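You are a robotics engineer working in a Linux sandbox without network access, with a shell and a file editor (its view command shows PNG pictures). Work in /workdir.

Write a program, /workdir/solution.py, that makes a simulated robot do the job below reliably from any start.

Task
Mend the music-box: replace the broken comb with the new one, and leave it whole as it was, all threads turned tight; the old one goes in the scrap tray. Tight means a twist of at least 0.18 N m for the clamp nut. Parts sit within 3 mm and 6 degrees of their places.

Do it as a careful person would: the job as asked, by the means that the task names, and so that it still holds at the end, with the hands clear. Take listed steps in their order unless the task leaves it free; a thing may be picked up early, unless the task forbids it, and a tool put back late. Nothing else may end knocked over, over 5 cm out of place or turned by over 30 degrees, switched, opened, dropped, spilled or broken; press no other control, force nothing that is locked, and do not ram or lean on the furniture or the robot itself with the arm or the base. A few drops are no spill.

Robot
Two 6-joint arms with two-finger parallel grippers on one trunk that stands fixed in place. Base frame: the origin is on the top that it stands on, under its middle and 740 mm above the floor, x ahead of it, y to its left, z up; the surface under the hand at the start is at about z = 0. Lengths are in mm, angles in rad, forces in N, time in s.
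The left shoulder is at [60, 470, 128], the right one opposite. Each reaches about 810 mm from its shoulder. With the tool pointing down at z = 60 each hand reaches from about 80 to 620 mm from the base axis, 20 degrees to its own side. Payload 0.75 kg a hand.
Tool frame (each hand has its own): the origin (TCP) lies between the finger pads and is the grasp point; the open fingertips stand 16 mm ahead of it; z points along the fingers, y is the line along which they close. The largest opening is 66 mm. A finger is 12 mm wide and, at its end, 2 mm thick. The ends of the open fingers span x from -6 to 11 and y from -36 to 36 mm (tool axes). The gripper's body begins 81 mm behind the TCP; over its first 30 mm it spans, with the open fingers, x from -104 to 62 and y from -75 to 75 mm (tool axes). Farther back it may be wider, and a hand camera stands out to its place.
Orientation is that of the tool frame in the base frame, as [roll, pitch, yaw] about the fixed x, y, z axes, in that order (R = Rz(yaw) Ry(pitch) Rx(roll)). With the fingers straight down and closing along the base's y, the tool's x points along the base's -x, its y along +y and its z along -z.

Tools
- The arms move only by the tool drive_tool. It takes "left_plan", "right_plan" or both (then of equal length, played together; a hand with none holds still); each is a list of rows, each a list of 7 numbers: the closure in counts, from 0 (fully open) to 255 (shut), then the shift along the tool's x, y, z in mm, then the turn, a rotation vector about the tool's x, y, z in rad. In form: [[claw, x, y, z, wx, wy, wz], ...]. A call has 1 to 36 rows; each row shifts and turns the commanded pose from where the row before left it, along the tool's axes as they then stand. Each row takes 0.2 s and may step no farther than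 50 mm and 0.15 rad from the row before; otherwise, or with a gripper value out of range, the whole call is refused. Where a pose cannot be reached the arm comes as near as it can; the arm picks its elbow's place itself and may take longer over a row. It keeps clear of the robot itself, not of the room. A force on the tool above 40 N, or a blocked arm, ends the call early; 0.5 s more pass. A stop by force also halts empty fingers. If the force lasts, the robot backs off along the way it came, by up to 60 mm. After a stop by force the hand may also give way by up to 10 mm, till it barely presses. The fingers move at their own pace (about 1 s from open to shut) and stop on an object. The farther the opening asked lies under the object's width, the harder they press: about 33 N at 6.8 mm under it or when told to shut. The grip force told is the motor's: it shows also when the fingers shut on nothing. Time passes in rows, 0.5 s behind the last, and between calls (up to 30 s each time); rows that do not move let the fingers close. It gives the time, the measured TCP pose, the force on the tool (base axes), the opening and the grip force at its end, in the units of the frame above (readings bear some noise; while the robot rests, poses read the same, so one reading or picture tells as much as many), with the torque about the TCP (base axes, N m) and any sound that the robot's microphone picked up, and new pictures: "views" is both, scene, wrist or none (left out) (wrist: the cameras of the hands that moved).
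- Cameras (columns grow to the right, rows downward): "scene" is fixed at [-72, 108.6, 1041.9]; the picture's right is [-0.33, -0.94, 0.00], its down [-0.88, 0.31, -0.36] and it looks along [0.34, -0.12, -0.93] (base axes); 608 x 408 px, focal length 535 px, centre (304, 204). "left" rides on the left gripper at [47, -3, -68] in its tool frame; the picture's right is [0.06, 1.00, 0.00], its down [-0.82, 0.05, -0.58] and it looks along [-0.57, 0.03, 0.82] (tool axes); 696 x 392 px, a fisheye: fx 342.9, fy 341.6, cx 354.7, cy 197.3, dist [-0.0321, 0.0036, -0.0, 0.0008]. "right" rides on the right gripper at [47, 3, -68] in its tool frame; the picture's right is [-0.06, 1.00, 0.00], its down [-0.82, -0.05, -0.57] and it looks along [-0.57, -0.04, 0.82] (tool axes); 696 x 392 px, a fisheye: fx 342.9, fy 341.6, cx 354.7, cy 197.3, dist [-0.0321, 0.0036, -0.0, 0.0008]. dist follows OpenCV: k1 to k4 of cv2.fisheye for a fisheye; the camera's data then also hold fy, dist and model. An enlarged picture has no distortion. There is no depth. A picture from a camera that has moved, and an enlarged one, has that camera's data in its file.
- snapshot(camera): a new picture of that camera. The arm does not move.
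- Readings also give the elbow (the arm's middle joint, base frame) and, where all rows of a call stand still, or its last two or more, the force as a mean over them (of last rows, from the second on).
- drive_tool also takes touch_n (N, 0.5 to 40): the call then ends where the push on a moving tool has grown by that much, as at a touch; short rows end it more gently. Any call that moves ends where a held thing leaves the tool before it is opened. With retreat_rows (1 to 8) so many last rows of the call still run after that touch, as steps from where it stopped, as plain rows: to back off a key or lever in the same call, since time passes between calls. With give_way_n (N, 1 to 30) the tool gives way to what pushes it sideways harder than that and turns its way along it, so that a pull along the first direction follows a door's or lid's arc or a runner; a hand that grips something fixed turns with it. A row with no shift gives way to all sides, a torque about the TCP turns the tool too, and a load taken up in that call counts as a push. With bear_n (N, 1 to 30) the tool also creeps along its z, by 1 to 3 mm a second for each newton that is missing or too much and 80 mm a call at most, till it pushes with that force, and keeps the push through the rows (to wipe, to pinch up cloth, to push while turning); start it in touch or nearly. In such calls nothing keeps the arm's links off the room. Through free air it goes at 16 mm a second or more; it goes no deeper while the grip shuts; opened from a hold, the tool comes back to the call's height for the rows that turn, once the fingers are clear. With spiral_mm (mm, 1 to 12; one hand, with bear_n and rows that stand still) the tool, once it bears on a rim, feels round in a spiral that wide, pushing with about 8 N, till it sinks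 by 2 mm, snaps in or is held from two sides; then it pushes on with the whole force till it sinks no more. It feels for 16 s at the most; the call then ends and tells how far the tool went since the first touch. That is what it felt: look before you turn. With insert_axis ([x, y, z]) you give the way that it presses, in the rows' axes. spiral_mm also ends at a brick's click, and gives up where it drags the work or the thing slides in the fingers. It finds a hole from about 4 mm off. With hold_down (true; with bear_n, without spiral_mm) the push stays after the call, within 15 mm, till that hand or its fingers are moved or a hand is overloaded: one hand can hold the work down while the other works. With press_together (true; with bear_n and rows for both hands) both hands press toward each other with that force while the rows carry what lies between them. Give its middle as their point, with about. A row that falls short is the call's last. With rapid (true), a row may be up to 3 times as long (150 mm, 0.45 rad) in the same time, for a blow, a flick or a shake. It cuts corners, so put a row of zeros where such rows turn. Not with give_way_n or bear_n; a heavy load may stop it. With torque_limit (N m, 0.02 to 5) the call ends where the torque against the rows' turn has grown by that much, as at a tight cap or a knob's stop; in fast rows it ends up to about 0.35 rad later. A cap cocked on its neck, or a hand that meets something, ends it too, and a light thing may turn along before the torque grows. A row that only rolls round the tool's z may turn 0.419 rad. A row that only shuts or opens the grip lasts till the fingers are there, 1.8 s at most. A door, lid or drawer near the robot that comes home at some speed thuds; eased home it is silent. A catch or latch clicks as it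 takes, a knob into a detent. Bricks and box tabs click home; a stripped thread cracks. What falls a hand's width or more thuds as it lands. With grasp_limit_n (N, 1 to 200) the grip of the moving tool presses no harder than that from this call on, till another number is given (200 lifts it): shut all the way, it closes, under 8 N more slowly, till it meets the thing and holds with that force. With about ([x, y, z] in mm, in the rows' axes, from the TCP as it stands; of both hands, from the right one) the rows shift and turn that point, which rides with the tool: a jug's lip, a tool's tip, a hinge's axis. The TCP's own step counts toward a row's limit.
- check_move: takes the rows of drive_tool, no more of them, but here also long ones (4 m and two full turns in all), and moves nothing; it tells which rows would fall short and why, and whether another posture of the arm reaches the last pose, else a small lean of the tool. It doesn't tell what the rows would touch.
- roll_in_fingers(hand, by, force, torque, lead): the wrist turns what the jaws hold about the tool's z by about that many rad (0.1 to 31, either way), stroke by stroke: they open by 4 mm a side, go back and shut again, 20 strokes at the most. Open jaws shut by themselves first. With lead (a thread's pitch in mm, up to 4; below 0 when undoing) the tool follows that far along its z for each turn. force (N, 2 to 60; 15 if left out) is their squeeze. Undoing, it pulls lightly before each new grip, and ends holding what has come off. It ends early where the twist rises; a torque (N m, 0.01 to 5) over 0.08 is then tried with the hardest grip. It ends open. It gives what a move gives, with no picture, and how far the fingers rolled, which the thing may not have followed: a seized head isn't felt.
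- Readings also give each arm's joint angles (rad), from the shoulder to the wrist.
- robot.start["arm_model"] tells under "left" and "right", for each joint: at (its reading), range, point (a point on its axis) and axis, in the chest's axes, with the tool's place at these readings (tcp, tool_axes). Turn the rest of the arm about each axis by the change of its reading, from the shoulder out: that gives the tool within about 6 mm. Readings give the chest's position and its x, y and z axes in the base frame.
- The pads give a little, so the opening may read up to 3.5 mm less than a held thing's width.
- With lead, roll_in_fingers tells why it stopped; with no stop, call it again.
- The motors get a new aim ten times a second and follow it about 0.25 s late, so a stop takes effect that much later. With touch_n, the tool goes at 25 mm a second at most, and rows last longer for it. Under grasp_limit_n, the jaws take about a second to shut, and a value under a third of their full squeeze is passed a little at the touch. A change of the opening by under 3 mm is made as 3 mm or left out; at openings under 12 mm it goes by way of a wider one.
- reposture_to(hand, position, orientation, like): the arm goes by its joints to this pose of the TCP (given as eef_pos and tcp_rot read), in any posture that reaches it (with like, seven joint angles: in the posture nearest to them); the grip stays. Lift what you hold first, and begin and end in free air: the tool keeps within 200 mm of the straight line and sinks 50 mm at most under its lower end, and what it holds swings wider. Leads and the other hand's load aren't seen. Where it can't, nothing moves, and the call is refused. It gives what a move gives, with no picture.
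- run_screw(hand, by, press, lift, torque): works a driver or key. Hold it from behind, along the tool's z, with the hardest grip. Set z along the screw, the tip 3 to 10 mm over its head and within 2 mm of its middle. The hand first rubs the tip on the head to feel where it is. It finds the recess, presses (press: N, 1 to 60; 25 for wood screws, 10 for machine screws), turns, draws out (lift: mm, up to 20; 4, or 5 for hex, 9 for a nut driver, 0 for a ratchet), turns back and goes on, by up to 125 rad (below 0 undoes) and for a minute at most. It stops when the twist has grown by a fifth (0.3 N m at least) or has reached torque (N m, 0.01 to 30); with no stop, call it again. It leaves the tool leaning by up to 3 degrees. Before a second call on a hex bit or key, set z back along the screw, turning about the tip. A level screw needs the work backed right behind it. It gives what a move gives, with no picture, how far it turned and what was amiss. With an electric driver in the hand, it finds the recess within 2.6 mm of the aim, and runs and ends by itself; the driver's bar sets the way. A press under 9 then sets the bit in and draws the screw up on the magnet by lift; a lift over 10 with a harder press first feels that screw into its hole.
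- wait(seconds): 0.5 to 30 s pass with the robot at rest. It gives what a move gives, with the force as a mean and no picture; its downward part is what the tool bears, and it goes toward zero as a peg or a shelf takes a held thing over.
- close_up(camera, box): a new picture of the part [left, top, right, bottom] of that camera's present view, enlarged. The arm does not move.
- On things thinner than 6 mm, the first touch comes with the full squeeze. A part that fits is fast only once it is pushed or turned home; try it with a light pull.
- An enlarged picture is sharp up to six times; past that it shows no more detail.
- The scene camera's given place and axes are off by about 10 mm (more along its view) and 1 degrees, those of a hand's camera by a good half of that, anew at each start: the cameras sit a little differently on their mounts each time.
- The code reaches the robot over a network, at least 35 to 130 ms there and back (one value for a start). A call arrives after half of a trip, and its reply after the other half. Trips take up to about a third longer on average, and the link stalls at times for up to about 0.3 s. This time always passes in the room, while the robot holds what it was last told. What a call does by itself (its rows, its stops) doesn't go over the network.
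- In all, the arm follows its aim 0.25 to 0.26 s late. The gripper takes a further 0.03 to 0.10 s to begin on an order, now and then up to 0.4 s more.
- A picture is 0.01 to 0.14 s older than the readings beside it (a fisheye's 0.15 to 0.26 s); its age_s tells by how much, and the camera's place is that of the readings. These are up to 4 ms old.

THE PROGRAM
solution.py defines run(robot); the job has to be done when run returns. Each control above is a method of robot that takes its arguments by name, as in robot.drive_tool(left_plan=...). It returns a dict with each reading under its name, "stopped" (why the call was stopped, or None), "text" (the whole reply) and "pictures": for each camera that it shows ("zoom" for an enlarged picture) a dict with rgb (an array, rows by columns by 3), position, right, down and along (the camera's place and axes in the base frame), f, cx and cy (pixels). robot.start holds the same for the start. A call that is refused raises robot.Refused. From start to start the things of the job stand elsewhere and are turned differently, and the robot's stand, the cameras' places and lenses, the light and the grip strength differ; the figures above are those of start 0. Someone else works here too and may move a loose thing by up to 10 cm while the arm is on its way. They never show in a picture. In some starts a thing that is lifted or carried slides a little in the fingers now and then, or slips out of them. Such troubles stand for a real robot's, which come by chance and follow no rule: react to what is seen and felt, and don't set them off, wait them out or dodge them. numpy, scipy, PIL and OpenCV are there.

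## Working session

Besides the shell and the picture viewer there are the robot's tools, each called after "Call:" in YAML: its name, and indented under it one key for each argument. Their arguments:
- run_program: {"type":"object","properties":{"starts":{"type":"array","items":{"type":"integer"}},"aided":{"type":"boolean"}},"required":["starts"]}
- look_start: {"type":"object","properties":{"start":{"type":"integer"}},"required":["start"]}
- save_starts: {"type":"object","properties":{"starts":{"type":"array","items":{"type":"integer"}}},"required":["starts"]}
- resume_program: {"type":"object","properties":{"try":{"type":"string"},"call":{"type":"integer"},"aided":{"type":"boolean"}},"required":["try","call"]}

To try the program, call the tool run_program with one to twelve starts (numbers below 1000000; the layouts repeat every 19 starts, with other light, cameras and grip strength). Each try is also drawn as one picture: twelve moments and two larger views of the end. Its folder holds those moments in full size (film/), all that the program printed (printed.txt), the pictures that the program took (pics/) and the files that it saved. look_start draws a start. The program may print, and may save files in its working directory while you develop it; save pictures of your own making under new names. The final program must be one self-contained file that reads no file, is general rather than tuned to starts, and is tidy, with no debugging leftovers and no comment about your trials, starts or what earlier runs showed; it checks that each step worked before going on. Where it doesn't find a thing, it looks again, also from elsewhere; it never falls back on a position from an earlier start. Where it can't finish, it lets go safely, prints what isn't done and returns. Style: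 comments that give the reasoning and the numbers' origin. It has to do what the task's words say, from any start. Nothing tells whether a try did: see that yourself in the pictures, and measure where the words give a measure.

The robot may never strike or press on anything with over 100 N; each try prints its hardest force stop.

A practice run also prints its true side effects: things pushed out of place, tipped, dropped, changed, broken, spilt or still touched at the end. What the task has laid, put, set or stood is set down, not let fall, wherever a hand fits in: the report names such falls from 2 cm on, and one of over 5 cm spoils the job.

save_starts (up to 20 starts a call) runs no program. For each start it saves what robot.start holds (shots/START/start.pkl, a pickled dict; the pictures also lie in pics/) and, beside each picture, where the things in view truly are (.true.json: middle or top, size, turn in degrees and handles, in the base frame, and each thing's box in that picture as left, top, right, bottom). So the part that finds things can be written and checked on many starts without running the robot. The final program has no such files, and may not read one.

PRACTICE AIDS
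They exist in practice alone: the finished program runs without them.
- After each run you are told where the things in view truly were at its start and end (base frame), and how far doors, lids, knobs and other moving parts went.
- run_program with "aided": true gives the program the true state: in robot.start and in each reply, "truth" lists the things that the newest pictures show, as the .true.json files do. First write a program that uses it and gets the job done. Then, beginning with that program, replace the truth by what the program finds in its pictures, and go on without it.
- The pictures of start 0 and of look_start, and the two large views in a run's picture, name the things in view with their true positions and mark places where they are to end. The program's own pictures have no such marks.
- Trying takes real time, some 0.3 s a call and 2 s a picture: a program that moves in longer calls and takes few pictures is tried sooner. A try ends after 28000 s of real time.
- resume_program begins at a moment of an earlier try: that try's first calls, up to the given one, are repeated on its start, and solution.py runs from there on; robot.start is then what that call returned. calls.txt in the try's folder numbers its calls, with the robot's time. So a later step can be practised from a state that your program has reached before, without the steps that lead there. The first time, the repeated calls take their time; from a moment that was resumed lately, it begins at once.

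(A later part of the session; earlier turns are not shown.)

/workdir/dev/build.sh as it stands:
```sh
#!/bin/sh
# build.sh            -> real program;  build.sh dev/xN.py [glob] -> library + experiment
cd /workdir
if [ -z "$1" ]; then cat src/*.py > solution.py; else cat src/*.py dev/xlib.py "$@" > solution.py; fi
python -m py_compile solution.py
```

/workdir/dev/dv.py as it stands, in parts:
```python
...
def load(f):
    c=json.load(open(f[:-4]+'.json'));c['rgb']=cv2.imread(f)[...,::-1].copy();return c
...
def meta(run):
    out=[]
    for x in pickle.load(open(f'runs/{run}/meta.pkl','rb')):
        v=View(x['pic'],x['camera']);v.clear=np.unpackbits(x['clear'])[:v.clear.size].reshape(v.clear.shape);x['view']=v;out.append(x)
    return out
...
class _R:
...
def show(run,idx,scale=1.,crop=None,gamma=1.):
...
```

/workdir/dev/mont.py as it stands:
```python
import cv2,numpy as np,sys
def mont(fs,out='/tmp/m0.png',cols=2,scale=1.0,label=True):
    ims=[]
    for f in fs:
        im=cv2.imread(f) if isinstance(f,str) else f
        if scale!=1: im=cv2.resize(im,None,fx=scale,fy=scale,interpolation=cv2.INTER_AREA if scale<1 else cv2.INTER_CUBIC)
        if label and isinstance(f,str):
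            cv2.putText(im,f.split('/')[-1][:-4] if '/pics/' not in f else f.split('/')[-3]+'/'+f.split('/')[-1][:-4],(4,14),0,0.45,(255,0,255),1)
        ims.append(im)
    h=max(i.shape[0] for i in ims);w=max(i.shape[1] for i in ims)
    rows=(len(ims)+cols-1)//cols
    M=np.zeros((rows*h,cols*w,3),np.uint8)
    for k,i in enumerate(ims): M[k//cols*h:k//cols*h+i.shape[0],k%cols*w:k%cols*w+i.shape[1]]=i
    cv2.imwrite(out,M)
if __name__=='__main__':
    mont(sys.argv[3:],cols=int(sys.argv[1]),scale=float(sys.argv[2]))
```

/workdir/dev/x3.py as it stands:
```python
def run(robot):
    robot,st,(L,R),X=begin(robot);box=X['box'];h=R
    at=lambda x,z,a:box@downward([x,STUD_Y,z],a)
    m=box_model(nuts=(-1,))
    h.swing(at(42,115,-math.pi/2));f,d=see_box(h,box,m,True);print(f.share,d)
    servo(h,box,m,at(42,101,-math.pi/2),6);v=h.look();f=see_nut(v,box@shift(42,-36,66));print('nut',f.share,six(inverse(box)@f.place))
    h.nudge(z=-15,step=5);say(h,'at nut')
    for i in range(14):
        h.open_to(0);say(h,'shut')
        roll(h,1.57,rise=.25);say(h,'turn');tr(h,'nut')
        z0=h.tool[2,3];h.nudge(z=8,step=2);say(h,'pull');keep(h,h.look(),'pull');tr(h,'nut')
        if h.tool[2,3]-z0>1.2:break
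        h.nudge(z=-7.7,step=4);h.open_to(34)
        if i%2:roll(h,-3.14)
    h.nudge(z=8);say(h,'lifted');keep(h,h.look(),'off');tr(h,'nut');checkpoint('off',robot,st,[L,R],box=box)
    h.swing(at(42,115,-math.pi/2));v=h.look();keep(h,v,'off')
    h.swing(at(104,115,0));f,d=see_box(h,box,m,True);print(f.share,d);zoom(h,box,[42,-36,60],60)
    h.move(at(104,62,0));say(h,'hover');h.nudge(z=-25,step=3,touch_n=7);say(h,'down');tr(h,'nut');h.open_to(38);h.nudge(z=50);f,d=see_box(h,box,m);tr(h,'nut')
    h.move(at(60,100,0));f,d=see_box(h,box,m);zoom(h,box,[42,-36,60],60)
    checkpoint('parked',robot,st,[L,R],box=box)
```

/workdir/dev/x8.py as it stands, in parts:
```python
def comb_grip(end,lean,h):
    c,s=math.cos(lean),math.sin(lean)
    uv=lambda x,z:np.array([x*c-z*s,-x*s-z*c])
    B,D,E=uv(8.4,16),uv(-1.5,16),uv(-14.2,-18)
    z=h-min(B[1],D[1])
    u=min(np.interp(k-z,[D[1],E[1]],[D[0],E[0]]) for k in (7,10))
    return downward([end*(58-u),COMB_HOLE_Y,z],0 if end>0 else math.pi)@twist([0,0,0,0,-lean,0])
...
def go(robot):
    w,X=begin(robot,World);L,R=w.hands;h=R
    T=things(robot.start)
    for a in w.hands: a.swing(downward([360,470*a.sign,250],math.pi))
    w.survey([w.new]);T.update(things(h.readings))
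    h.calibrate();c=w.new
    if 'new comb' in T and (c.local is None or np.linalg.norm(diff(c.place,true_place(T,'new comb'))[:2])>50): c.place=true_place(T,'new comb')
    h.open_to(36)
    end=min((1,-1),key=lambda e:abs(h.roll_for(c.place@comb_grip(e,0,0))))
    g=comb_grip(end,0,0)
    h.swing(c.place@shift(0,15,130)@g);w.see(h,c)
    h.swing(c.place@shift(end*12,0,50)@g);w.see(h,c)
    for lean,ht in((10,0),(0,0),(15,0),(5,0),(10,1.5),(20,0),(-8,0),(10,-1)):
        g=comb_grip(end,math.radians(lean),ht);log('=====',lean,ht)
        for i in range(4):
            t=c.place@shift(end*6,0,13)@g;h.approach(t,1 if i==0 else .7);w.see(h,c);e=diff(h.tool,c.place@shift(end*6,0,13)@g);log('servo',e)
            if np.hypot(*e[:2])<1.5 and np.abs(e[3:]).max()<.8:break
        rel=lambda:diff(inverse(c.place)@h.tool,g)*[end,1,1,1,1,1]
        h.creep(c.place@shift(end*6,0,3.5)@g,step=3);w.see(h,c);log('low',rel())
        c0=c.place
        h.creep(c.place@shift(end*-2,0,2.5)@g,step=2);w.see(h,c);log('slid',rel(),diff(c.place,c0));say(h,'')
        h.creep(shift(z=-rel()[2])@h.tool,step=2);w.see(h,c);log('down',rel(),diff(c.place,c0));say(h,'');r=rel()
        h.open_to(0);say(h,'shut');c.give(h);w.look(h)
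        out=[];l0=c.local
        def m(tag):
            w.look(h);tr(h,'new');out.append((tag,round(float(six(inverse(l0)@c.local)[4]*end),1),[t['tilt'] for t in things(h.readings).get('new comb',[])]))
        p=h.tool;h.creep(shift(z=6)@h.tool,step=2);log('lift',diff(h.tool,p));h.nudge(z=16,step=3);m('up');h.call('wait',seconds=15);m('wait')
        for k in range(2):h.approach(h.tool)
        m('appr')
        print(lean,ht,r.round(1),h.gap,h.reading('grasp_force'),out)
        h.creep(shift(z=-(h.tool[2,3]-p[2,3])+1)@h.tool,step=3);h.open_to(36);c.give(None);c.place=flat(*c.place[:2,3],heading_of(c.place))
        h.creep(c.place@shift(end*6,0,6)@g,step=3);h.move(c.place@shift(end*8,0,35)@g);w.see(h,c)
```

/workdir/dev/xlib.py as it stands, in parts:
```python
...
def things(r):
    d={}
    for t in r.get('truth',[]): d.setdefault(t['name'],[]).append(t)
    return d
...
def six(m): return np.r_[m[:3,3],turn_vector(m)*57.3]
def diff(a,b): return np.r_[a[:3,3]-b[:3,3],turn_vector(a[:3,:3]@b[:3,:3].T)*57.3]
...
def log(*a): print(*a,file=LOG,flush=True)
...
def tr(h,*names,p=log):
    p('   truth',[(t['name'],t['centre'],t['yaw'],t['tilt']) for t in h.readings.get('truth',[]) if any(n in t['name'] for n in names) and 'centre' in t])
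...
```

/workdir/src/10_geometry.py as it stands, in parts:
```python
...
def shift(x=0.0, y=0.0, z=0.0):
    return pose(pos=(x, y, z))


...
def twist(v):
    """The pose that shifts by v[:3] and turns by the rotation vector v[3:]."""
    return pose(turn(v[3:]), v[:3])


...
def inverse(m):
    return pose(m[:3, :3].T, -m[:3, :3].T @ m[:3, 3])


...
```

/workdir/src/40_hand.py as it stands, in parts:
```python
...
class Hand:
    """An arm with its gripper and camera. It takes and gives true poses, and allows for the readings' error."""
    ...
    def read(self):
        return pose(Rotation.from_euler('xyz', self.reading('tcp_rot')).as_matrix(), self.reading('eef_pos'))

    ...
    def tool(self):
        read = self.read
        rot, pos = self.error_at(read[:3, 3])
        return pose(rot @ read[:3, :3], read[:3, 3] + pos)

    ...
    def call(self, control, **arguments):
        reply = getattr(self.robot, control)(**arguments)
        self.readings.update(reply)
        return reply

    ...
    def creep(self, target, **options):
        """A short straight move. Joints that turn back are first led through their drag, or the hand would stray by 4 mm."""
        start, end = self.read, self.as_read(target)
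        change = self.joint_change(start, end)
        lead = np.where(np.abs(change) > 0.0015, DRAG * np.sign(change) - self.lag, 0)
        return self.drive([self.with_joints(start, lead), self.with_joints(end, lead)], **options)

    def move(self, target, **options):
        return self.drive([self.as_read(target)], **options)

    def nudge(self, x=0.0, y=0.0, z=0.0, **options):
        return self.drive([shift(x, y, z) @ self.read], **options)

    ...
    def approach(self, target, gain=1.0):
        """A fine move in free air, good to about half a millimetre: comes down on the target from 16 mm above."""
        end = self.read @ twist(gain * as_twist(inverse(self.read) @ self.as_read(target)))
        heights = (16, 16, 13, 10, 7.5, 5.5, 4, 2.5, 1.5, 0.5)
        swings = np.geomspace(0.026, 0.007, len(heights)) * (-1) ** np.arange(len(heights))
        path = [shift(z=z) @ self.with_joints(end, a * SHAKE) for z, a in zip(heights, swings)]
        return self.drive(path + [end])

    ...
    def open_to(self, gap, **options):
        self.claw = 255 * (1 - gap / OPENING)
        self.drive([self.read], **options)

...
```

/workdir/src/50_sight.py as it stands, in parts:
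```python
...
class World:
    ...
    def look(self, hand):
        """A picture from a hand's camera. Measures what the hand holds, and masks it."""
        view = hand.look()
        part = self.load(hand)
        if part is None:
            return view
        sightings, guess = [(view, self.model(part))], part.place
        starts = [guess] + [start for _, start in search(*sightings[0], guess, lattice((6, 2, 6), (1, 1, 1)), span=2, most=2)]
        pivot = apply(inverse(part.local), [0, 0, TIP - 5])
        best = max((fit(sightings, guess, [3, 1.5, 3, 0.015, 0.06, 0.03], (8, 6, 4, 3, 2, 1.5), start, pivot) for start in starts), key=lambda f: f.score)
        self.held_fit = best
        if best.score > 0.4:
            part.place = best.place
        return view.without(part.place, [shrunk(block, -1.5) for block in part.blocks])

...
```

```bash
cd /workdir && grep -E "=====|^low|^slid|^down|^lift|^shut" runs/017_start13/log.txt | cut -c1-170; echo; grep -E "=====|^slid|^down|^lift" runs/017_start8/log.txt | cut -c1-150
```

```text
===== 10 0
low [6.15 0.24 3.81 0.05 0.13 0.  ]
slid [-1.08 -0.63  2.75  0.27  0.02 -0.11] [1.14 0.53 0.   0.   0.   0.18]
down [-0.92  0.43 -0.25 -0.2   0.05 -0.35] [1.75 0.8  0.   0.   0.   0.45]
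shut t=29.6 tool=[ 378.   -268.4    16.57] F=[-0.9 -0.8 -0.2] T=[ 0.16 -0.03 -0.03] gap=0.0 gf=22.8 stop=stopped in row 1 (right hand): the held thing left the tool; the 
lift [ 2.8   1.9  10.7   0.41 -0.21 -0.21]
===== 0 0
low [4.47 0.12 4.81 0.1  0.59 0.1 ]
slid [-1.77 -1.1   2.84 -0.14 -0.29 -0.16] [ 0.54 -0.21  0.   -0.    0.   -0.06]
down [-0.97 -0.53  0.59 -0.21 -0.4  -0.28] [ 0.55  0.12  0.   -0.   -0.    0.07]
shut t=77.8 tool=[ 386.7  -259.9    15.59] F=[-1.4 -0.3  6.5] T=[-0.16  0.13 -0.04] gap=24.4 gf=33.1 stop=None
lift [ 0.   -0.6   2.9  -0.18  0.38  0.1 ]
===== 15 0
low [ 4.3   0.12  4.55 -0.13  0.11 -0.42]
slid [-0.67 -0.02  2.05  0.36 -0.17 -0.26] [0.57 0.6  0.   0.   0.   0.24]
down [-0.73  0.01 -0.13  0.2   0.16 -0.24] [1.1  0.83 0.   0.   0.   0.17]
shut t=124.7 tool=[ 392.4 -263.    17.2] F=[-3.4 -3.4  9.2] T=[-0.43  0.14  0.01] gap=25.4 gf=33.5 stop=None
lift [-0.8   3.5   5.1   0.12  0.28 -0.14]
===== 5 0
low [ 4.41  0.88  5.64  0.27 -0.03  0.05]
slid [-3.07 -1.32  3.1  -0.62  0.62 -0.26] [ 0.66  0.53  0.   -0.    0.    0.05]
down [-1.16 -0.42 -1.12 -0.38  0.14 -0.46] [1.07 0.28 0.   0.   0.   0.28]
shut t=174.7 tool=[ 401.8  -267.4    15.05] F=[ 0.5 -6.9  9.9] T=[-0.31  0.4   0.06] gap=0.0 gf=22.9 stop=None
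lift [-3.   13.2   7.4   0.8  -0.22  1.11]
===== 10 1.5
low [ 5.04 -0.43  3.92 -0.06  0.04 -0.23]
slid [-1.02 -0.18  1.31 -0.13  0.21 -0.44] [ 0.77  0.74  0.   -0.   -0.    0.61]
down [-1.91 -0.13  0.31  0.06  0.76 -1.03] [ 2.07  1.42  0.    0.   -0.    1.03]
shut t=226.8 tool=[ 416.   -284.4    18.72] F=[-7.4 -3.6  2.1] T=[ 0.02 -0.06 -0.07] gap=25.6 gf=33.4 stop=None
lift [-2.   -0.9   3.4  -0.31  0.55 -0.02]
===== 20 0
low [ 5.88  1.73  2.62  0.38 -0.06 -0.2 ]
slid [-0.79 -1.03  1.51 -0.2   0.01 -0.66] [ 0.79  0.93  0.   -0.    0.    0.36]
down [-1.47 -1.88  0.78 -0.28  0.29 -0.71] [ 1.67  1.25  0.   -0.    0.    0.71]
shut t=276.2 tool=[ 421.1  -281.6    18.49] F=[-4.6 -3.6  1.5] T=[-0.04  0.34 -0.02] gap=25.6 gf=32.9 stop=None
lift [-1.3  -0.3   4.6  -0.17  0.49 -0.15]
===== -8 0
low [ 6.11  1.32  5.84  0.19 -0.1   0.04]
slid [-2.87  0.78  3.16 -0.18 -0.23 -0.16] [ 0.07 -0.07  0.    0.   -0.    0.05]
down [-0.95 -0.04  0.56 -0.08  0.17 -0.71] [2.23 0.89 0.   0.   0.   0.44]
shut t=328.7 tool=[ 430.3  -276.6    15.51] F=[-1.4 -1.6  5. ] T=[-0.05  0.08 -0.01] gap=24.6 gf=33.5 stop=None
lift [ 0.1   0.6   3.3   0.08  0.52 -0.06]
===== 10 -1
low [7.14 0.84 3.56 0.33 0.09 0.05]
slid [-1.23  0.07  2.26  0.12  0.18 -0.64] [ 1.31  1.13  0.   -0.    0.    0.5 ]
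down [-1.2  -0.21  0.94  0.03  0.11 -1.06] [ 1.39  1.22  0.   -0.   -0.    0.51]
shut t=378.0 tool=[ 437.4  -276.5    16.96] F=[-0.7 -3.6  9.5] T=[-0.3   0.3  -0.01] gap=25.4 gf=32.9 stop=None
lift [-1.2   3.4   3.    0.02  0.61  0.16]

===== 10 0
slid [ 0.99 -0.73  1.77 -0.26  0.07 -1.02] [-1.28  0.94  0.   -0.   -0.    0.39]
down [ 1.03 -0.42  1.72  0.07 -0.02 -1.26] [-1.44  0.9   0.   -0.    0.    0.48]
lift [-1.3   0.4   6.   -0.52  0.38  0.74]
===== 0 0
slid [-2.53  2.67  4.13  0.82  0.12  0.32] [-0.05 -0.23  0.    0.   -0.   -0.01]
down [-1.47  1.89 -1.57  0.18 -0.34  0.09] [-0.05 -0.23  0.    0.   -0.   -0.01]
lift [-2.1  -0.3   7.    0.05  0.36 -0.11]
===== 15 0
slid [-0.63  0.22  1.44 -0.01  0.18 -0.37] [-0.7   0.2   0.    0.   -0.    0.19]
down [-0.77  0.76  0.95  0.04  0.15 -0.45] [-0.72  0.19  0.    0.   -0.    0.25]
lift [ 1.    1.4   5.9  -0.08 -0.31  0.42]
===== 5 0
slid [-1.29 -0.78  1.35  0.1   0.24 -0.19] [-0.23 -0.03  0.   -0.   -0.    0.23]
down [-1.06 -0.06  0.47  0.28  0.22 -0.26] [-0.26 -0.1   0.   -0.    0.    0.  ]
lift [ 0.2   1.8   8.6  -0.11 -0.29  0.39]
===== 10 1.5
slid [ 0.05  0.68  3.7   0.24 -0.4  -0.27] [-0.3  -0.33  0.   -0.    0.    0.36]
down [-0.5   0.75 -2.01  0.66 -0.39 -0.43] [-0.37 -0.11  0.   -0.    0.    0.31]
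lift [ 0.5  -0.3   7.6  -0.1  -0.07  0.63]
===== 20 0
slid [ 0.39  1.43  4.22  0.69 -0.09 -0.36] [-0.34 -0.18  0.   -0.    0.    0.1 ]
down [-0.64  1.19 -0.67  0.49  0.37 -0.5 ] [-0.82  0.53  0.   -0.    0.    0.13]
lift [-0.5  -1.5   7.2  -0.32 -0.1   0.52]
===== -8 0
slid [-1.85  1.03  2.19  0.24  0.01 -0.26] [-0.05  0.18  0.    0.    0.   -0.44]
down [-1.82  1.31  0.09  0.36 -0.1  -0.47] [-0.05  0.18  0.    0.    0.   -0.44]
lift [-0.7   1.6   7.6   0.12  0.05  0.24]
===== 10 -1
slid [ 0.51  0.69  4.59  0.37  0.09 -0.59] [-0.78  0.46  0.    0.    0.    0.45]
down [ 0.34  1.1   1.73  0.69  0.08 -0.83] [-1.58  0.59  0.   -0.    0.    0.64]
lift [-0.7  -0.3   2.9  -0.31  0.1   0.74]
```

```bash
cd /workdir
awk '/===== 0 0/,/===== 15/' runs/017_start8/log.txt | grep -E "held|truth|shut" | cut -c1-170;  awk '/===== 0 0/,/===== 15/' runs/017_start13/log.txt | grep -E "held|truth|shut"| cut -c1-170; awk '/===== -8 0/,/===== 10 -1/' runs/017_start13/log.txt | grep -E "held|truth|shut"| cut -c1-170
```

```text
shut t=83.9 tool=[ 222.9  -334.6    14.33] F=[1.5 0.8 6.9] T=[-0.03  0.08 -0.02] gap=24.8 gf=32.1 stop=None
  #19 held new comb 0.61 n=72 [-64.49  19.74 -14.43  -1.15   0.88   1.45] gap 24.8
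  #20 held new comb 0.73 n=83 [-64.95  19.49 -15.34  -1.88   0.93   1.42] gap 24.8
   truth [('new comb', [191.0, -277.0, 27.0], -42.0, 5)]
  #21 held new comb 0.75 n=86 [-65.42  19.37 -17.23  -3.     0.27   1.31] gap 24.8
   truth [('new comb', [193.0, -275.0, 29.0], -42.0, 5)]
  #22 held new comb 0.84 n=96 [-65.08  19.03 -18.08  -4.81  -0.15   1.29] gap 24.8
   truth [('new comb', [197.0, -275.0, 31.0], -42.0, 4)]
shut t=77.8 tool=[ 386.7  -259.9    15.59] F=[-1.4 -0.3  6.5] T=[-0.16  0.13 -0.04] gap=24.4 gf=33.1 stop=None
  #17 held new comb 0.84 n=90 [-63.33  20.9  -15.61   0.05   0.71   0.13] gap 24.4
  #18 held new comb 0.85 n=91 [-63.89  20.81 -16.23   0.22   0.73   0.1 ] gap 24.4
   truth [('new comb', [453.0, -272.0, 23.0], -170.0, 1)]
  #19 held new comb 0.83 n=89 [-63.71  20.73 -17.15   0.17  -0.17   0.19] gap 24.4
   truth [('new comb', [455.0, -270.0, 26.0], -170.0, 1)]
  #20 held new comb 0.86 n=92 [-63.42  20.75 -17.29   0.    -0.59   0.23] gap 24.4
   truth [('new comb', [459.0, -270.0, 37.0], -170.0, 1)]
shut t=328.7 tool=[ 430.3  -276.6    15.51] F=[-1.4 -1.6  5. ] T=[-0.05  0.08 -0.01] gap=24.6 gf=33.5 stop=None
  #73 held new comb 0.68 n=47 [-65.02  20.15  -7.33  -0.13   8.1    0.93] gap 24.6
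  #74 held new comb 0.59 n=42 [-64.51  20.25  -6.24  -0.33   9.15   0.72] gap 24.6
   truth [('new comb', [494.0, -261.0, 20.0], -147.0, 6)]
  #75 held new comb 0.60 n=43 [-64.51  20.38  -8.14  -0.47   7.49   0.57] gap 24.6
   truth [('new comb', [496.0, -260.0, 23.0], -147.0, 6)]
  #76 held new comb 0.58 n=52 [-64.14  20.45 -11.26  -0.8    4.34   0.33] gap 24.6
   truth [('new comb', [497.0, -259.0, 30.0], -147.0, 7)]
```

```bash
cd /workdir && python - <<'E'
s=open('src/50_sight.py').read()
s=s.replace("[3, 1.5, 3, 0.015, 0.06, 0.03]","[3, 1.5, 3, 0.06, 0.06, 0.03]")
open('src/50_sight.py','w').write(s)
s=open('dev/x8.py').read()
s=s.replace("((10,0),(0,0),(15,0),(5,0),(10,1.5),(20,0),(-8,0),(10,-1))","((0,0),(-3,0),(0,1.5),(2,0),(0,0),(-3,-1),(-5,0),(0,-1))").replace("open_to(36)","open_to(34)")
a=s.index("        out=[];l0");b=s.index("        h.creep(shift(z=-(h.tool")
s=s[:a]+'''        out=[];l0=c.local;f0=diff(inverse(c.local),comb_grip(end,0,0))*[end,1,1,1,end,1];gap=h.gap
        def m(tag):
            w.look(h);tr(h,'new');d=six(inverse(l0)@c.local);out.append('%s r%.0f p%.1f T%s'%(tag,d[3],d[4]*end,[t['tilt'] for t in things(h.readings).get('new comb',[])]))
        p=h.tool;h.creep(shift(z=6)@h.tool,step=2);log('lift',diff(h.tool,p));h.nudge(z=24,step=4);m('up');t=h.tool
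        h.move(shift(0,-60,40)@t@twist([0,0,0,0,0,.4]),step=20);h.move(t,step=20);h.call('wait',seconds=10)
        for k in range(3):h.approach(t)
        m('end')
        print(lean,ht,f0.round(1),gap,h.gap,*out)
'''+s[b:]
s=s.replace("h.creep(shift(z=-(h.tool[2,3]-p[2,3])+1)@h.tool,step=3)","h.move(shift(z=1)@p,step=4)")
open('dev/x8.py','w').write(s)
E
dev/build.sh dev/x8.py
```

```text
(no output)
```

Call:
run_program:
  starts: [13,8,5,2]
  aided: true

```text
start 13: the program ran to its end; ended at 391 s after 240 calls; force stops 0; side effects: none; picture: runs/018_start13/film.png
truly, at the start (base frame, mm): musical box middle [230.0, -31.0, 40.0], turned -130.0 degrees; new comb middle [440.0, -271.0, 5.0], turned -174.0 degrees; clamp bar middle [203.0, -8.0, 56.0], turned -130.0 degrees; clamp nut middle [230.0, 24.0, 67.0], turned -130.0 degrees; clamp nut middle [175.0, -40.0, 67.0], turned -130.0 degrees; broken comb middle [219.0, -22.0, 47.0], turned -130.0 degrees; scrap tray inside top [263.0, 297.0, 4.0], turned -121.0 degrees; scrap tray middle [263.0, 297.0, 13.0], turned -121.0 degrees; leaflet middle [618.0, 72.0, 133.0], turned -93.0 degrees
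truly, at the end (base frame, mm): musical box middle [230.0, -31.0, 40.0], turned -130.0 degrees; new comb middle [487.0, -280.0, 5.0], turned -119.0 degrees; clamp bar middle [203.0, -8.0, 56.0], turned -130.0 degrees; clamp nut middle [230.0, 24.0, 67.0], turned -130.0 degrees; clamp nut middle [175.0, -40.0, 67.0], turned -130.0 degrees; broken comb middle [219.0, -22.0, 47.0], turned -130.0 degrees; scrap tray inside top [263.0, 297.0, 4.0], turned -121.0 degrees; scrap tray middle [263.0, 297.0, 13.0], turned -121.0 degrees; leaflet middle [618.0, 72.0, 133.0], turned -93.0 degrees
0 0 [-0.8  8.6  0.9  0.8  0.4 -1.3] 0.0 0.0 up r0 p0.0 T[0] end r0 p0.0 T[0]
-3 0 [ 0.2 -0.4  0.6  0.1 -3.1 -4. ] 24.2 24.2 up r0 p0.4 T[1] end r1 p-1.4 T[2]
0 1.5 [ 0.6 -0.3  0.4  0.5  0.  -3.7] 24.2 0.0 up r-0 p-0.5 T[1] end r-0 p-0.5 T[0]
2 0 [ 0.6 -0.4  1.7  0.1  2.4 -3.3] 25.0 25.0 up r0 p-0.1 T[1] end r-0 p-1.7 T[3]
0 0 [ 0.9 -0.4  1.1  0.5  0.1 -3.7] 24.2 0.0 up r-0 p-0.2 T[1] end r-0 p-0.2 T[0]
-3 -1 [ 0.5 -0.3  1.   0.1 -2.1 -3.4] 24.4 24.2 up r1 p0.0 T[1] end r-0 p-1.0 T[2]
-5 0 [ 0.2 -0.6  0.3  3.9 -4.8 -1.8] 24.8 24.7 up r-0 p-0.3 T[6] end r-0 p-1.3 T[6]
0 -1 [ 0.7 -0.7  1.5  0.8  0.5 -4.3] 25.0 25.0 up r-0 p-0.1 T[2] end r0 p-1.3 T[2]

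start 8: the program ran to its end; ended at 401 s after 240 calls; force stops 4, the hardest at 59 N; side effects: none; picture: runs/018_start8/film.png
truly, at the start (base frame, mm): musical box middle [263.0, -7.0, 40.0], turned -95.0 degrees; new comb middle [190.0, -283.0, 5.0], turned -45.0 degrees; clamp bar middle [227.0, -4.0, 56.0], turned -95.0 degrees; clamp nut middle [231.0, 38.0, 67.0], turned -95.0 degrees; clamp nut middle [224.0, -46.0, 67.0], turned -95.0 degrees; broken comb middle [249.0, -5.0, 47.0], turned -95.0 degrees; scrap tray inside top [319.0, 322.0, 4.0], turned -65.0 degrees; leaflet middle [547.0, -37.0, 133.0], turned -90.0 degrees; scrap tray middle [319.0, 322.0, 13.0], turned -65.0 degrees
truly, at the end (base frame, mm): musical box middle [263.0, -7.0, 40.0], turned -95.0 degrees; new comb middle [179.0, -259.0, 5.0], turned -23.0 degrees; clamp bar middle [227.0, -4.0, 56.0], turned -95.0 degrees; clamp nut middle [231.0, 38.0, 67.0], turned -95.0 degrees; clamp nut middle [224.0, -46.0, 67.0], turned -95.0 degrees; broken comb middle [249.0, -5.0, 47.0], turned -95.0 degrees; scrap tray inside top [319.0, 322.0, 4.0], turned -65.0 degrees; scrap tray middle [319.0, 322.0, 13.0], turned -65.0 degrees; leaflet middle [547.0, -37.0, 133.0], turned -90.0 degrees
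0 0 [ 1.9 -0.4  2.5  0.7 -0.2 -2.1] 24.5 24.5 up r-0 p-0.2 T[1] end r-0 p-1.7 T[2]
-3 0 [ 1.3  5.3  2.5  0.7 -3.2 -0.1] 0.0 0.0 up r0 p0.0 T[0] end r0 p0.0 T[0]
0 1.5 [ 2.5 -0.2  3.8 -0.1 -1.6 -0.2] 24.5 24.5 up r-0 p-0.1 T[0] end r-0 p-1.5 T[2]
2 0 [ 2.3 -0.9  3.1  1.   1.7 -3.2] 24.8 25.1 up r0 p-0.0 T[1] end r0 p-1.4 T[2]
0 0 [ 2.1 -0.5  2.7  0.8 -0.5 -2.4] 24.5 24.5 up r0 p-0.6 T[1] end r0 p-2.0 T[2]
-3 -1 [ 2.8 -0.4  2.8  0.8 -3.7 -1.4] 33.8 0.0 up r0 p0.0 T[0] end r0 p0.0 T[0]
-5 0 [ 0.6 -4.   2.5 -0.8 -5.2 -2.2] 32.2 24.5 up r-1 p-0.0 T[1] end r-1 p-1.2 T[2]
0 -1 [ 2.7 -0.7  3.3  1.4 -0.5 -1.5] 24.5 24.5 up r-0 p-0.4 T[1] end r-0 p-1.4 T[2]

start 5: the program ran to its end; ended at 395 s after 244 calls; force stops 0; side effects: none; picture: runs/018_start5/film.png
truly, at the start (base frame, mm): musical box middle [268.0, -22.0, 40.0], turned -75.0 degrees; new comb middle [413.0, -294.0, 5.0], turned -124.0 degrees; clamp bar middle [234.0, -31.0, 56.0], turned -75.0 degrees; clamp nut middle [223.0, 9.0, 67.0], turned -75.0 degrees; clamp nut middle [245.0, -72.0, 67.0], turned -75.0 degrees; broken comb middle [254.0, -25.0, 47.0], turned -75.0 degrees; scrap tray inside top [208.0, 303.0, 4.0], turned -80.0 degrees; leaflet middle [560.0, 23.0, 133.0], turned -100.0 degrees; scrap tray middle [208.0, 303.0, 13.0], turned -80.0 degrees
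truly, at the end (base frame, mm): musical box middle [268.0, -22.0, 40.0], turned -75.0 degrees; new comb middle [433.0, -270.0, 5.0], turned -107.0 degrees; clamp bar middle [234.0, -31.0, 56.0], turned -75.0 degrees; clamp nut middle [223.0, 9.0, 67.0], turned -75.0 degrees; clamp nut middle [245.0, -72.0, 67.0], turned -75.0 degrees; broken comb middle [254.0, -25.0, 47.0], turned -75.0 degrees; scrap tray inside top [208.0, 303.0, 4.0], turned -80.0 degrees; scrap tray middle [208.0, 303.0, 13.0], turned -80.0 degrees; leaflet middle [560.0, 23.0, 133.0], turned -100.0 degrees
0 0 [ 1.4 -0.5  1.   1.   0.5 -3.4] 24.2 24.2 up r0 p-0.0 T[1] end r0 p-1.5 T[2]
-3 0 [ 0.5 -0.1  1.4 -0.5 -3.5 -2.4] 24.4 24.4 up r1 p-0.5 T[1] end r-1 p-2.0 T[2]
0 1.5 [-0.1 -0.6  1.   0.   0.2 -1.9] 25.1 25.1 up r1 p0.0 T[1] end r2 p-1.4 T[2]
2 0 [ 0.7 -0.4  0.7  0.8  1.9 -2.3] 24.4 24.4 up r1 p-0.1 T[1] end r1 p-0.7 T[2]
0 0 [ 0.1 -0.4  0.3  0.7  0.1 -1.9] 24.4 24.4 up r1 p-0.1 T[2] end r1 p-1.1 T[2]
-3 -1 [ 0.5 -0.2  1.1 -0.5 -3.5 -2.3] 24.4 24.4 up r1 p-0.3 T[1] end r1 p-1.4 T[2]
-5 0 [-0.3 -0.1  0.6 -0.7 -5.6 -1.4] 24.4 24.4 up r1 p-0.4 T[1] end r1 p-2.2 T[3]
0 -1 [ 0.1 -0.4  0.1  0.8  0.9 -2.8] 24.4 24.4 up r1 p0.1 T[1] end r1 p-0.6 T[2]

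start 2: the program ran to its end; ended at 411 s after 246 calls; force stops 0; side effects: none; picture: runs/018_start2/film.png
truly, at the start (base frame, mm): musical box middle [208.0, 96.0, 40.0], turned -88.0 degrees; new comb middle [278.0, -145.0, 5.0], turned -20.0 degrees; clamp bar middle [172.0, 95.0, 56.0], turned -88.0 degrees; clamp nut middle [170.0, 137.0, 67.0], turned -88.0 degrees; clamp nut middle [173.0, 53.0, 67.0], turned -88.0 degrees; broken comb middle [193.0, 96.0, 47.0], turned -88.0 degrees; scrap tray inside top [311.0, 406.0, 4.0], turned -73.0 degrees; leaflet middle [508.0, 12.0, 133.0], turned -92.0 degrees; scrap tray middle [311.0, 406.0, 13.0], turned -73.0 degrees
truly, at the end (base frame, mm): musical box middle [208.0, 96.0, 40.0], turned -88.0 degrees; new comb middle [284.0, -155.0, 5.0], turned -3.0 degrees; clamp bar middle [172.0, 95.0, 56.0], turned -88.0 degrees; clamp nut middle [170.0, 137.0, 67.0], turned -88.0 degrees; clamp nut middle [173.0, 53.0, 67.0], turned -88.0 degrees; broken comb middle [193.0, 96.0, 47.0], turned -88.0 degrees; scrap tray inside top [311.0, 406.0, 4.0], turned -73.0 degrees; scrap tray middle [311.0, 406.0, 13.0], turned -73.0 degrees; leaflet middle [508.0, 12.0, 133.0], turned -92.0 degrees
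0 0 [ 1.8  0.   1.4  0.3 -0.1 -0.5] 24.3 24.3 up r0 p-0.1 T[0] end r0 p-0.9 T[1]
-3 0 [ 1.3  0.1  1.8  0.1 -3.3  0.1] 24.3 24.3 up r-1 p-0.1 T[1] end r-1 p-1.0 T[1]
0 1.5 [ 0.9 -0.1  2.1  0.8 -0.3  0.2] 24.3 24.3 up r-0 p-0.2 T[1] end r1 p-1.0 T[1]
2 0 [ 1.4 -0.1  1.7  0.2  2.6  0.6] 25.0 0.0 up r0 p0.2 T[1] end r0 p0.2 T[0]
0 0 [ 0.9 -0.1  1.2  0.2  0.5  0.9] 24.3 24.3 up r-1 p0.0 T[1] end r-0 p-1.4 T[1]
-3 -1 [ 1.   0.   1.5  0.8 -3.1  1. ] 24.3 24.3 up r-1 p-0.1 T[1] end r-1 p-1.1 T[2]
-5 0 [ 0.6 -0.1  1.2  1.  -5.   0.3] 24.3 24.3 up r-1 p0.8 T[1] end r-1 p-0.5 T[2]
0 -1 [ 0.8 -0.5  1.4  0.2  0.3  2.2] 25.0 25.0 up r-1 p-0.1 T[1] end r-0 p-1.6 T[2]
```

```bash
cd /workdir && f(){ grep -E "=====|^slid|^down|held|stopped" runs/018_start$1/log.txt | cut -c1-125 | sed 's/new comb //'; }; f 13 | head -34; echo; f 8 | grep -E "=====|^slid|^down|stopped"; grep -E "^low" runs/018_start8/log.txt
```

```text
===== 0 0
slid [ 0.27 -0.04  2.33  0.65  0.26 -0.54] [2.55 0.93 0.   0.   0.   0.57]
down [-0.13  0.5   0.88  0.28  0.65 -0.88] [ 2.98  1.63  0.   -0.    0.    0.92]
  #7 held 0.00 n=0 [-62.56  10.73 -17.46  -0.78  -0.39   1.29] gap 0.0
  #8 held 0.00 n=0 [-62.56  10.73 -17.46  -0.78  -0.39   1.29] gap 0.0
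  #9 held 0.00 n=0 [-62.56  10.73 -17.46  -0.78  -0.39   1.29] gap 0.0
===== -3 0
slid [-1.51  0.21  3.62 -0.35 -0.23 -0.05] [ 0.42  0.02  0.   -0.    0.   -0.04]
down [-0.36 -0.11 -0.06 -0.24 -0.15 -0.45] [1.61 0.66 0.   0.   0.   0.31]
  #17 held 0.74 n=65 [-65.57  16.93 -13.07  -0.07   3.15   3.99] gap 24.2
  #18 held 0.78 n=68 [-65.91  16.92 -12.88   0.36   3.55   3.98] gap 24.2
  #19 held 0.82 n=75 [-65.27  16.86 -14.02   0.51   1.8    4.16] gap 24.2
===== 0 1.5
slid [-1.39  0.99  3.66  0.2   0.11 -0.1 ] [ 1.41  0.57  0.   -0.    0.    0.29]
down [-0.59  0.7  -1.59  0.46  0.31 -0.71] [ 2.51  1.2   0.   -0.    0.    0.91]
  #26 held 0.81 n=89 [-65.03  16.91 -16.61  -0.48  -0.05   3.75] gap 24.2
  #27 held 0.85 n=93 [-64.4   16.82 -16.31  -0.66  -0.52   4.04] gap 24.2
   [89 drive_tool] stopped in row 7 (right hand): the held thing left the tool; the commanded pose is now the measured one
  #28 held 0.02 n=2 [-64.4   16.82 -16.31  -0.66  -0.52   4.04] gap 0.0
===== 2 0
slid [-1.2   0.6   3.05  0.03  0.17 -1.04] [0.9  0.93 0.   0.   0.   0.5 ]
down [-0.83 -0.03  0.13 -0.31  0.51 -1.44] [1.05 1.48 0.   0.   0.   0.82]
  #35 held 0.83 n=91 [-64.16  17.69 -20.39  -0.11  -2.36   3.32] gap 25.0
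  #36 held 0.84 n=92 [-64.07  17.73 -20.34  -0.1   -2.42   3.35] gap 25.0
  #37 held 0.81 n=89 [-63.77  17.62 -22.24  -0.09  -4.11   3.31] gap 25.0
===== 0 0
slid [-0.21  3.01  2.22  0.63  0.01 -0.42] [0.35 0.54 0.   0.   0.   0.26]
down [-0.04  3.34  0.76  0.57  0.05 -0.98] [ 0.33  0.84  0.   -0.    0.    0.53]
  #45 held 0.79 n=86 [-65.35  17.08 -17.37  -0.53  -0.11   3.7 ] gap 24.2
  #46 held 0.84 n=91 [-65.    17.05 -17.2   -0.6   -0.36   3.75] gap 24.2
   [145 drive_tool] stopped in row 1 (right hand): the held thing left the tool; the commanded pose is now the measured one
  #47 held 0.02 n=2 [-65.    17.05 -17.2   -0.6   -0.36   3.75] gap 0.0
===== -3 -1
slid [-0.26  0.57  3.5  -0.02 -0.07 -0.44] [ 0.42  0.84  0.   -0.    0.    0.4 ]

===== 0 0
slid [ 1.67 -0.53  2.71  0.19 -0.31 -1.06] [-0.36 -0.07  0.    0.    0.    0.2 ]
down [ 1.59 -0.03  2.58  0.29 -0.3  -1.06] [-0.25 -0.11  0.   -0.    0.    0.08]
===== -3 0
slid [ 4.24 -0.03  2.56  0.1  -0.41 -1.2 ] [-0.13 -0.36  0.   -0.   -0.   -0.02]
down [ 4.16  0.16  2.45 -0.02 -0.38 -1.21] [-0.22 -0.35  0.    0.   -0.   -0.02]
===== 0 1.5
slid [ 0.32 -0.43  3.38  0.47 -0.21  0.37] [-0.24 -0.28  0.    0.    0.    0.05]
down [ 1.9  -0.44  0.73  0.27 -1.13 -0.24] [-2.25  1.02  0.    0.    0.    0.08]
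===== 2 0
slid [ 1.2   1.58  3.68  0.42 -0.36 -0.93] [-1.45  0.15  0.   -0.    0.    0.63]
down [ 1.63  1.96  2.48  0.32 -0.06 -1.03] [-2.26  0.66  0.   -0.    0.    0.79]
===== 0 0
slid [ 1.4   1.61  3.86  0.59 -0.05 -1.  ] [-1.87  0.44  0.    0.   -0.    0.96]
down [ 1.71  1.58  2.43  0.55 -0.08 -0.95] [-2.18  0.67  0.    0.    0.    1.03]
   [141 drive_tool] stops so far: 1, the hardest at 44 N | stopped in row 1 (right hand): the force on the tool passed its li
shut t=226.4 tool=[ 226.5  -312.2    18.43] F=[-3.1 -2.5  3.9] T=[ 0.08 -0.59  0.02] gap=24.5 gf=32.4 stop=stopped in row 1 (
===== -3 -1
slid [ 3.25  1.89  4.27  0.77 -0.69 -0.74] [-0.13 -0.47  0.   -0.    0.    0.13]
down [ 2.47  2.02  4.01  0.71 -0.72  0.26] [ 0.02 -0.64  0.    0.    0.    0.11]
   [170 drive_tool] stops so far: 2, the hardest at 50 N | stopped in row 1 (right hand): the force on the tool passed its li
shut t=276.0 tool=[ 229.1  -310.     19.37] F=[-1.1 -2.8  0.9] T=[-0.01  0.01  0.01] gap=33.8 gf=0.7 stop=stopped in row 1 (r
===== -5 0
slid [-0.2   2.4   5.53  1.12  0.01 -1.32] [-0.61 -0.04  0.   -0.   -0.    0.39]
down [ 0.95  1.97  2.45  1.37 -0.   -1.6 ] [-2.14  0.44  0.   -0.   -0.    0.88]
   [197 drive_tool] stops so far: 3, the hardest at 59 N | stopped in row 1 (right hand): the force on the tool passed its li
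shut t=322.2 tool=[ 225.1  -308.9    18.52] F=[-4.6 -5.5 12.9] T=[ 0.3  -0.17  0.12] gap=32.2 gf=0.0 stop=stopped in row 1 (r
===== 0 -1
slid [ 2.12  0.96  4.43  0.9  -0.33 -0.3 ] [-0.34 -0.21  0.    0.    0.    0.09]
   [222 drive_tool] stops so far: 4, the hardest at 59 N | stopped in row 7 (right hand): the force on the tool passed its li
down [ 1.88  1.17  4.21  0.74 -0.38 -0.84] [-0.67 -0.18  0.    0.   -0.    0.29]
low [ 5.76  0.2   4.44  0.22 -0.04 -0.29]
low [ 4.96 -0.41  2.76  0.05  0.35 -0.13]
low [5.72 0.76 3.66 0.03 0.24 0.41]
low [ 7.27 -1.01  3.4   0.12  0.46  0.16]
low [ 6.76  1.94  3.81  0.24 -0.04 -0.16]
low [ 6.39  1.19  4.53 -0.    0.14 -0.07]
low [ 5.36  2.34  4.35 -0.06 -0.11  0.6 ]
low [6.5  0.46 4.76 0.16 0.03 0.07]
```

```bash
cd /workdir && cat > /tmp/a.py <<'E'
exec(open('dev/dv.py').read())
h=Hand(_R(),'right',_R().start);m0=h.mount
for r in sorted(glob.glob('runs/01[578]_start*')):
    try: M=pickle.load(open(r+'/meta.pkl','rb'))
    except Exception: continue
    print(r,six(inverse(m0)@M[0]['mount']),M[0]['side'])
E
python /tmp/a.py; ls runs/018_start8/pics | head -12; cat runs/018_start8/calls.txt | head -12; grep -E "see" runs/018_start8/log.txt | head -5;grep -E "see" runs/017_start8/log.txt | head -5
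```

```text
runs/015_start0 [-3.2  -4.21 -5.72 -0.15 -0.27  0.16] right
runs/015_start1 [ 0.68  7.29 -2.71 -0.09  0.16  0.27] right
runs/015_start13 [-0.06 -5.3  -7.04  0.07 -0.01  0.45] right
runs/015_start17 [ 1.64 -3.29 -3.86  0.24 -0.19 -0.32] right
runs/015_start5 [-1.18 -2.11 -4.13 -0.18 -0.38 -0.35] right
runs/015_start8 [ 3.92  1.86  2.28 -0.6   0.04 -0.45] right
runs/017_start13 [-0.07 -5.29 -7.04  0.08 -0.01  0.45] right
runs/017_start8 [ 3.89  1.86  2.28 -0.6   0.05 -0.45] right
runs/018_start13 [-0.07 -5.29 -7.04  0.08 -0.01  0.45] right
runs/018_start2 [ 0.43 -3.86  6.14 -0.31 -0.52 -0.38] right
runs/018_start5 [-1.16 -2.11 -4.14 -0.18 -0.39 -0.35] right
runs/018_start8 [ 3.9   1.86  2.27 -0.61  0.05 -0.45] right
000_left.json
000_left.png
000_right.json
000_right.png
000_scene.json
000_scene.png
004_scene.json
004_scene.png
007_right.json
007_right.png
011_right.json
011_right.png
1 2.8 s drive_tool
2 5.8 s drive_tool
3 5.9 s snapshot
4 8.0 s drive_tool
5 9.1 s wait
6 9.2 s snapshot
7 10.5 s drive_tool
8 11.6 s wait
9 11.7 s snapshot
10 12.8 s drive_tool
11 17.6 s drive_tool
12 17.7 s snapshot
  #0 see right new comb True 0.81 n=119 d=[ 6.27 -2.89 -1.39  2.22 -2.81  1.3 ] tcp=[ 73.16 -12.09 144.61] sp=[0.27 0.11 0.44 0.71 0.3  0.11]
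  #1 see right new comb True 0.74 n=94 d=[-2.43  3.12 -0.48 -1.22  0.45  0.91] tcp=[ 72.42 -15.34  67.73] sp=[0.19 0.52 1.07 0.4  0.34 0.12]
  #2 see right new comb True 0.82 n=99 d=[-0.47  1.73  2.59 -0.41 -0.65  0.34] tcp=[ 69.16 -20.93  31.93] sp=[0.46 0.16 0.99 0.29 0.32 0.08]
  #3 see right new comb True 0.78 n=96 d=[ 0.19  0.39  0.57 -0.11 -0.09  0.25] tcp=[ 68.45 -18.44  30.29] sp=[0.28 0.14 0.56 0.26 0.19 0.08]
  #4 see right new comb True 0.82 n=100 d=[-0.05 -0.13  0.33 -0.04 -0.09 -0.09] tcp=[ 69.27 -19.4   29.92] sp=[0.27 0.14 0.52 0.26 0.17 0.08]
  #0 see right new comb True 0.83 n=122 d=[ 6.02  0.16 -0.77  0.84 -2.93  1.41] tcp=[ 72.56  -9.1  145.93] sp=[0.26 0.1  0.44 0.58 0.3  0.11]
  #1 see right new comb True 0.77 n=98 d=[-2.05  1.3  -0.33 -0.82  0.53  0.72] tcp=[ 72.7  -17.49  67.1 ] sp=[0.2  0.46 1.15 0.35 0.36 0.12]
  #2 see right new comb True 0.83 n=98 d=[-0.73 -2.2   0.29 -0.17 -0.45  0.73] tcp=[ 68.99 -24.61  31.28] sp=[0.49 0.14 0.71 0.28 0.22 0.08]
  #3 see right new comb True 0.78 n=97 d=[-0.07 -0.17  0.22 -0.11 -0.12  0.01] tcp=[ 68.92 -19.12  30.4 ] sp=[0.4  0.15 0.57 0.25 0.18 0.09]
  #4 see right new comb True 0.77 n=95 d=[-0.07  0.    0.01  0.05  0.15  0.02] tcp=[ 70.07 -19.86  30.22] sp=[0.38 0.16 0.52 0.25 0.17 0.1 ]
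```

```bash
cd /workdir && cat > /tmp/a.py <<'E'
exec(open('dev/dv.py').read())
ims=show('018_start8',[6,7],2,(130,0,580,330))+show('018_start13',[15,17],2,(130,0,580,330))
cv2.imwrite('/tmp/m0.png',np.vstack([np.hstack(ims[:2]),np.hstack(ims[2:])]))
E
python /tmp/a.py
```

```text
(no output)
```

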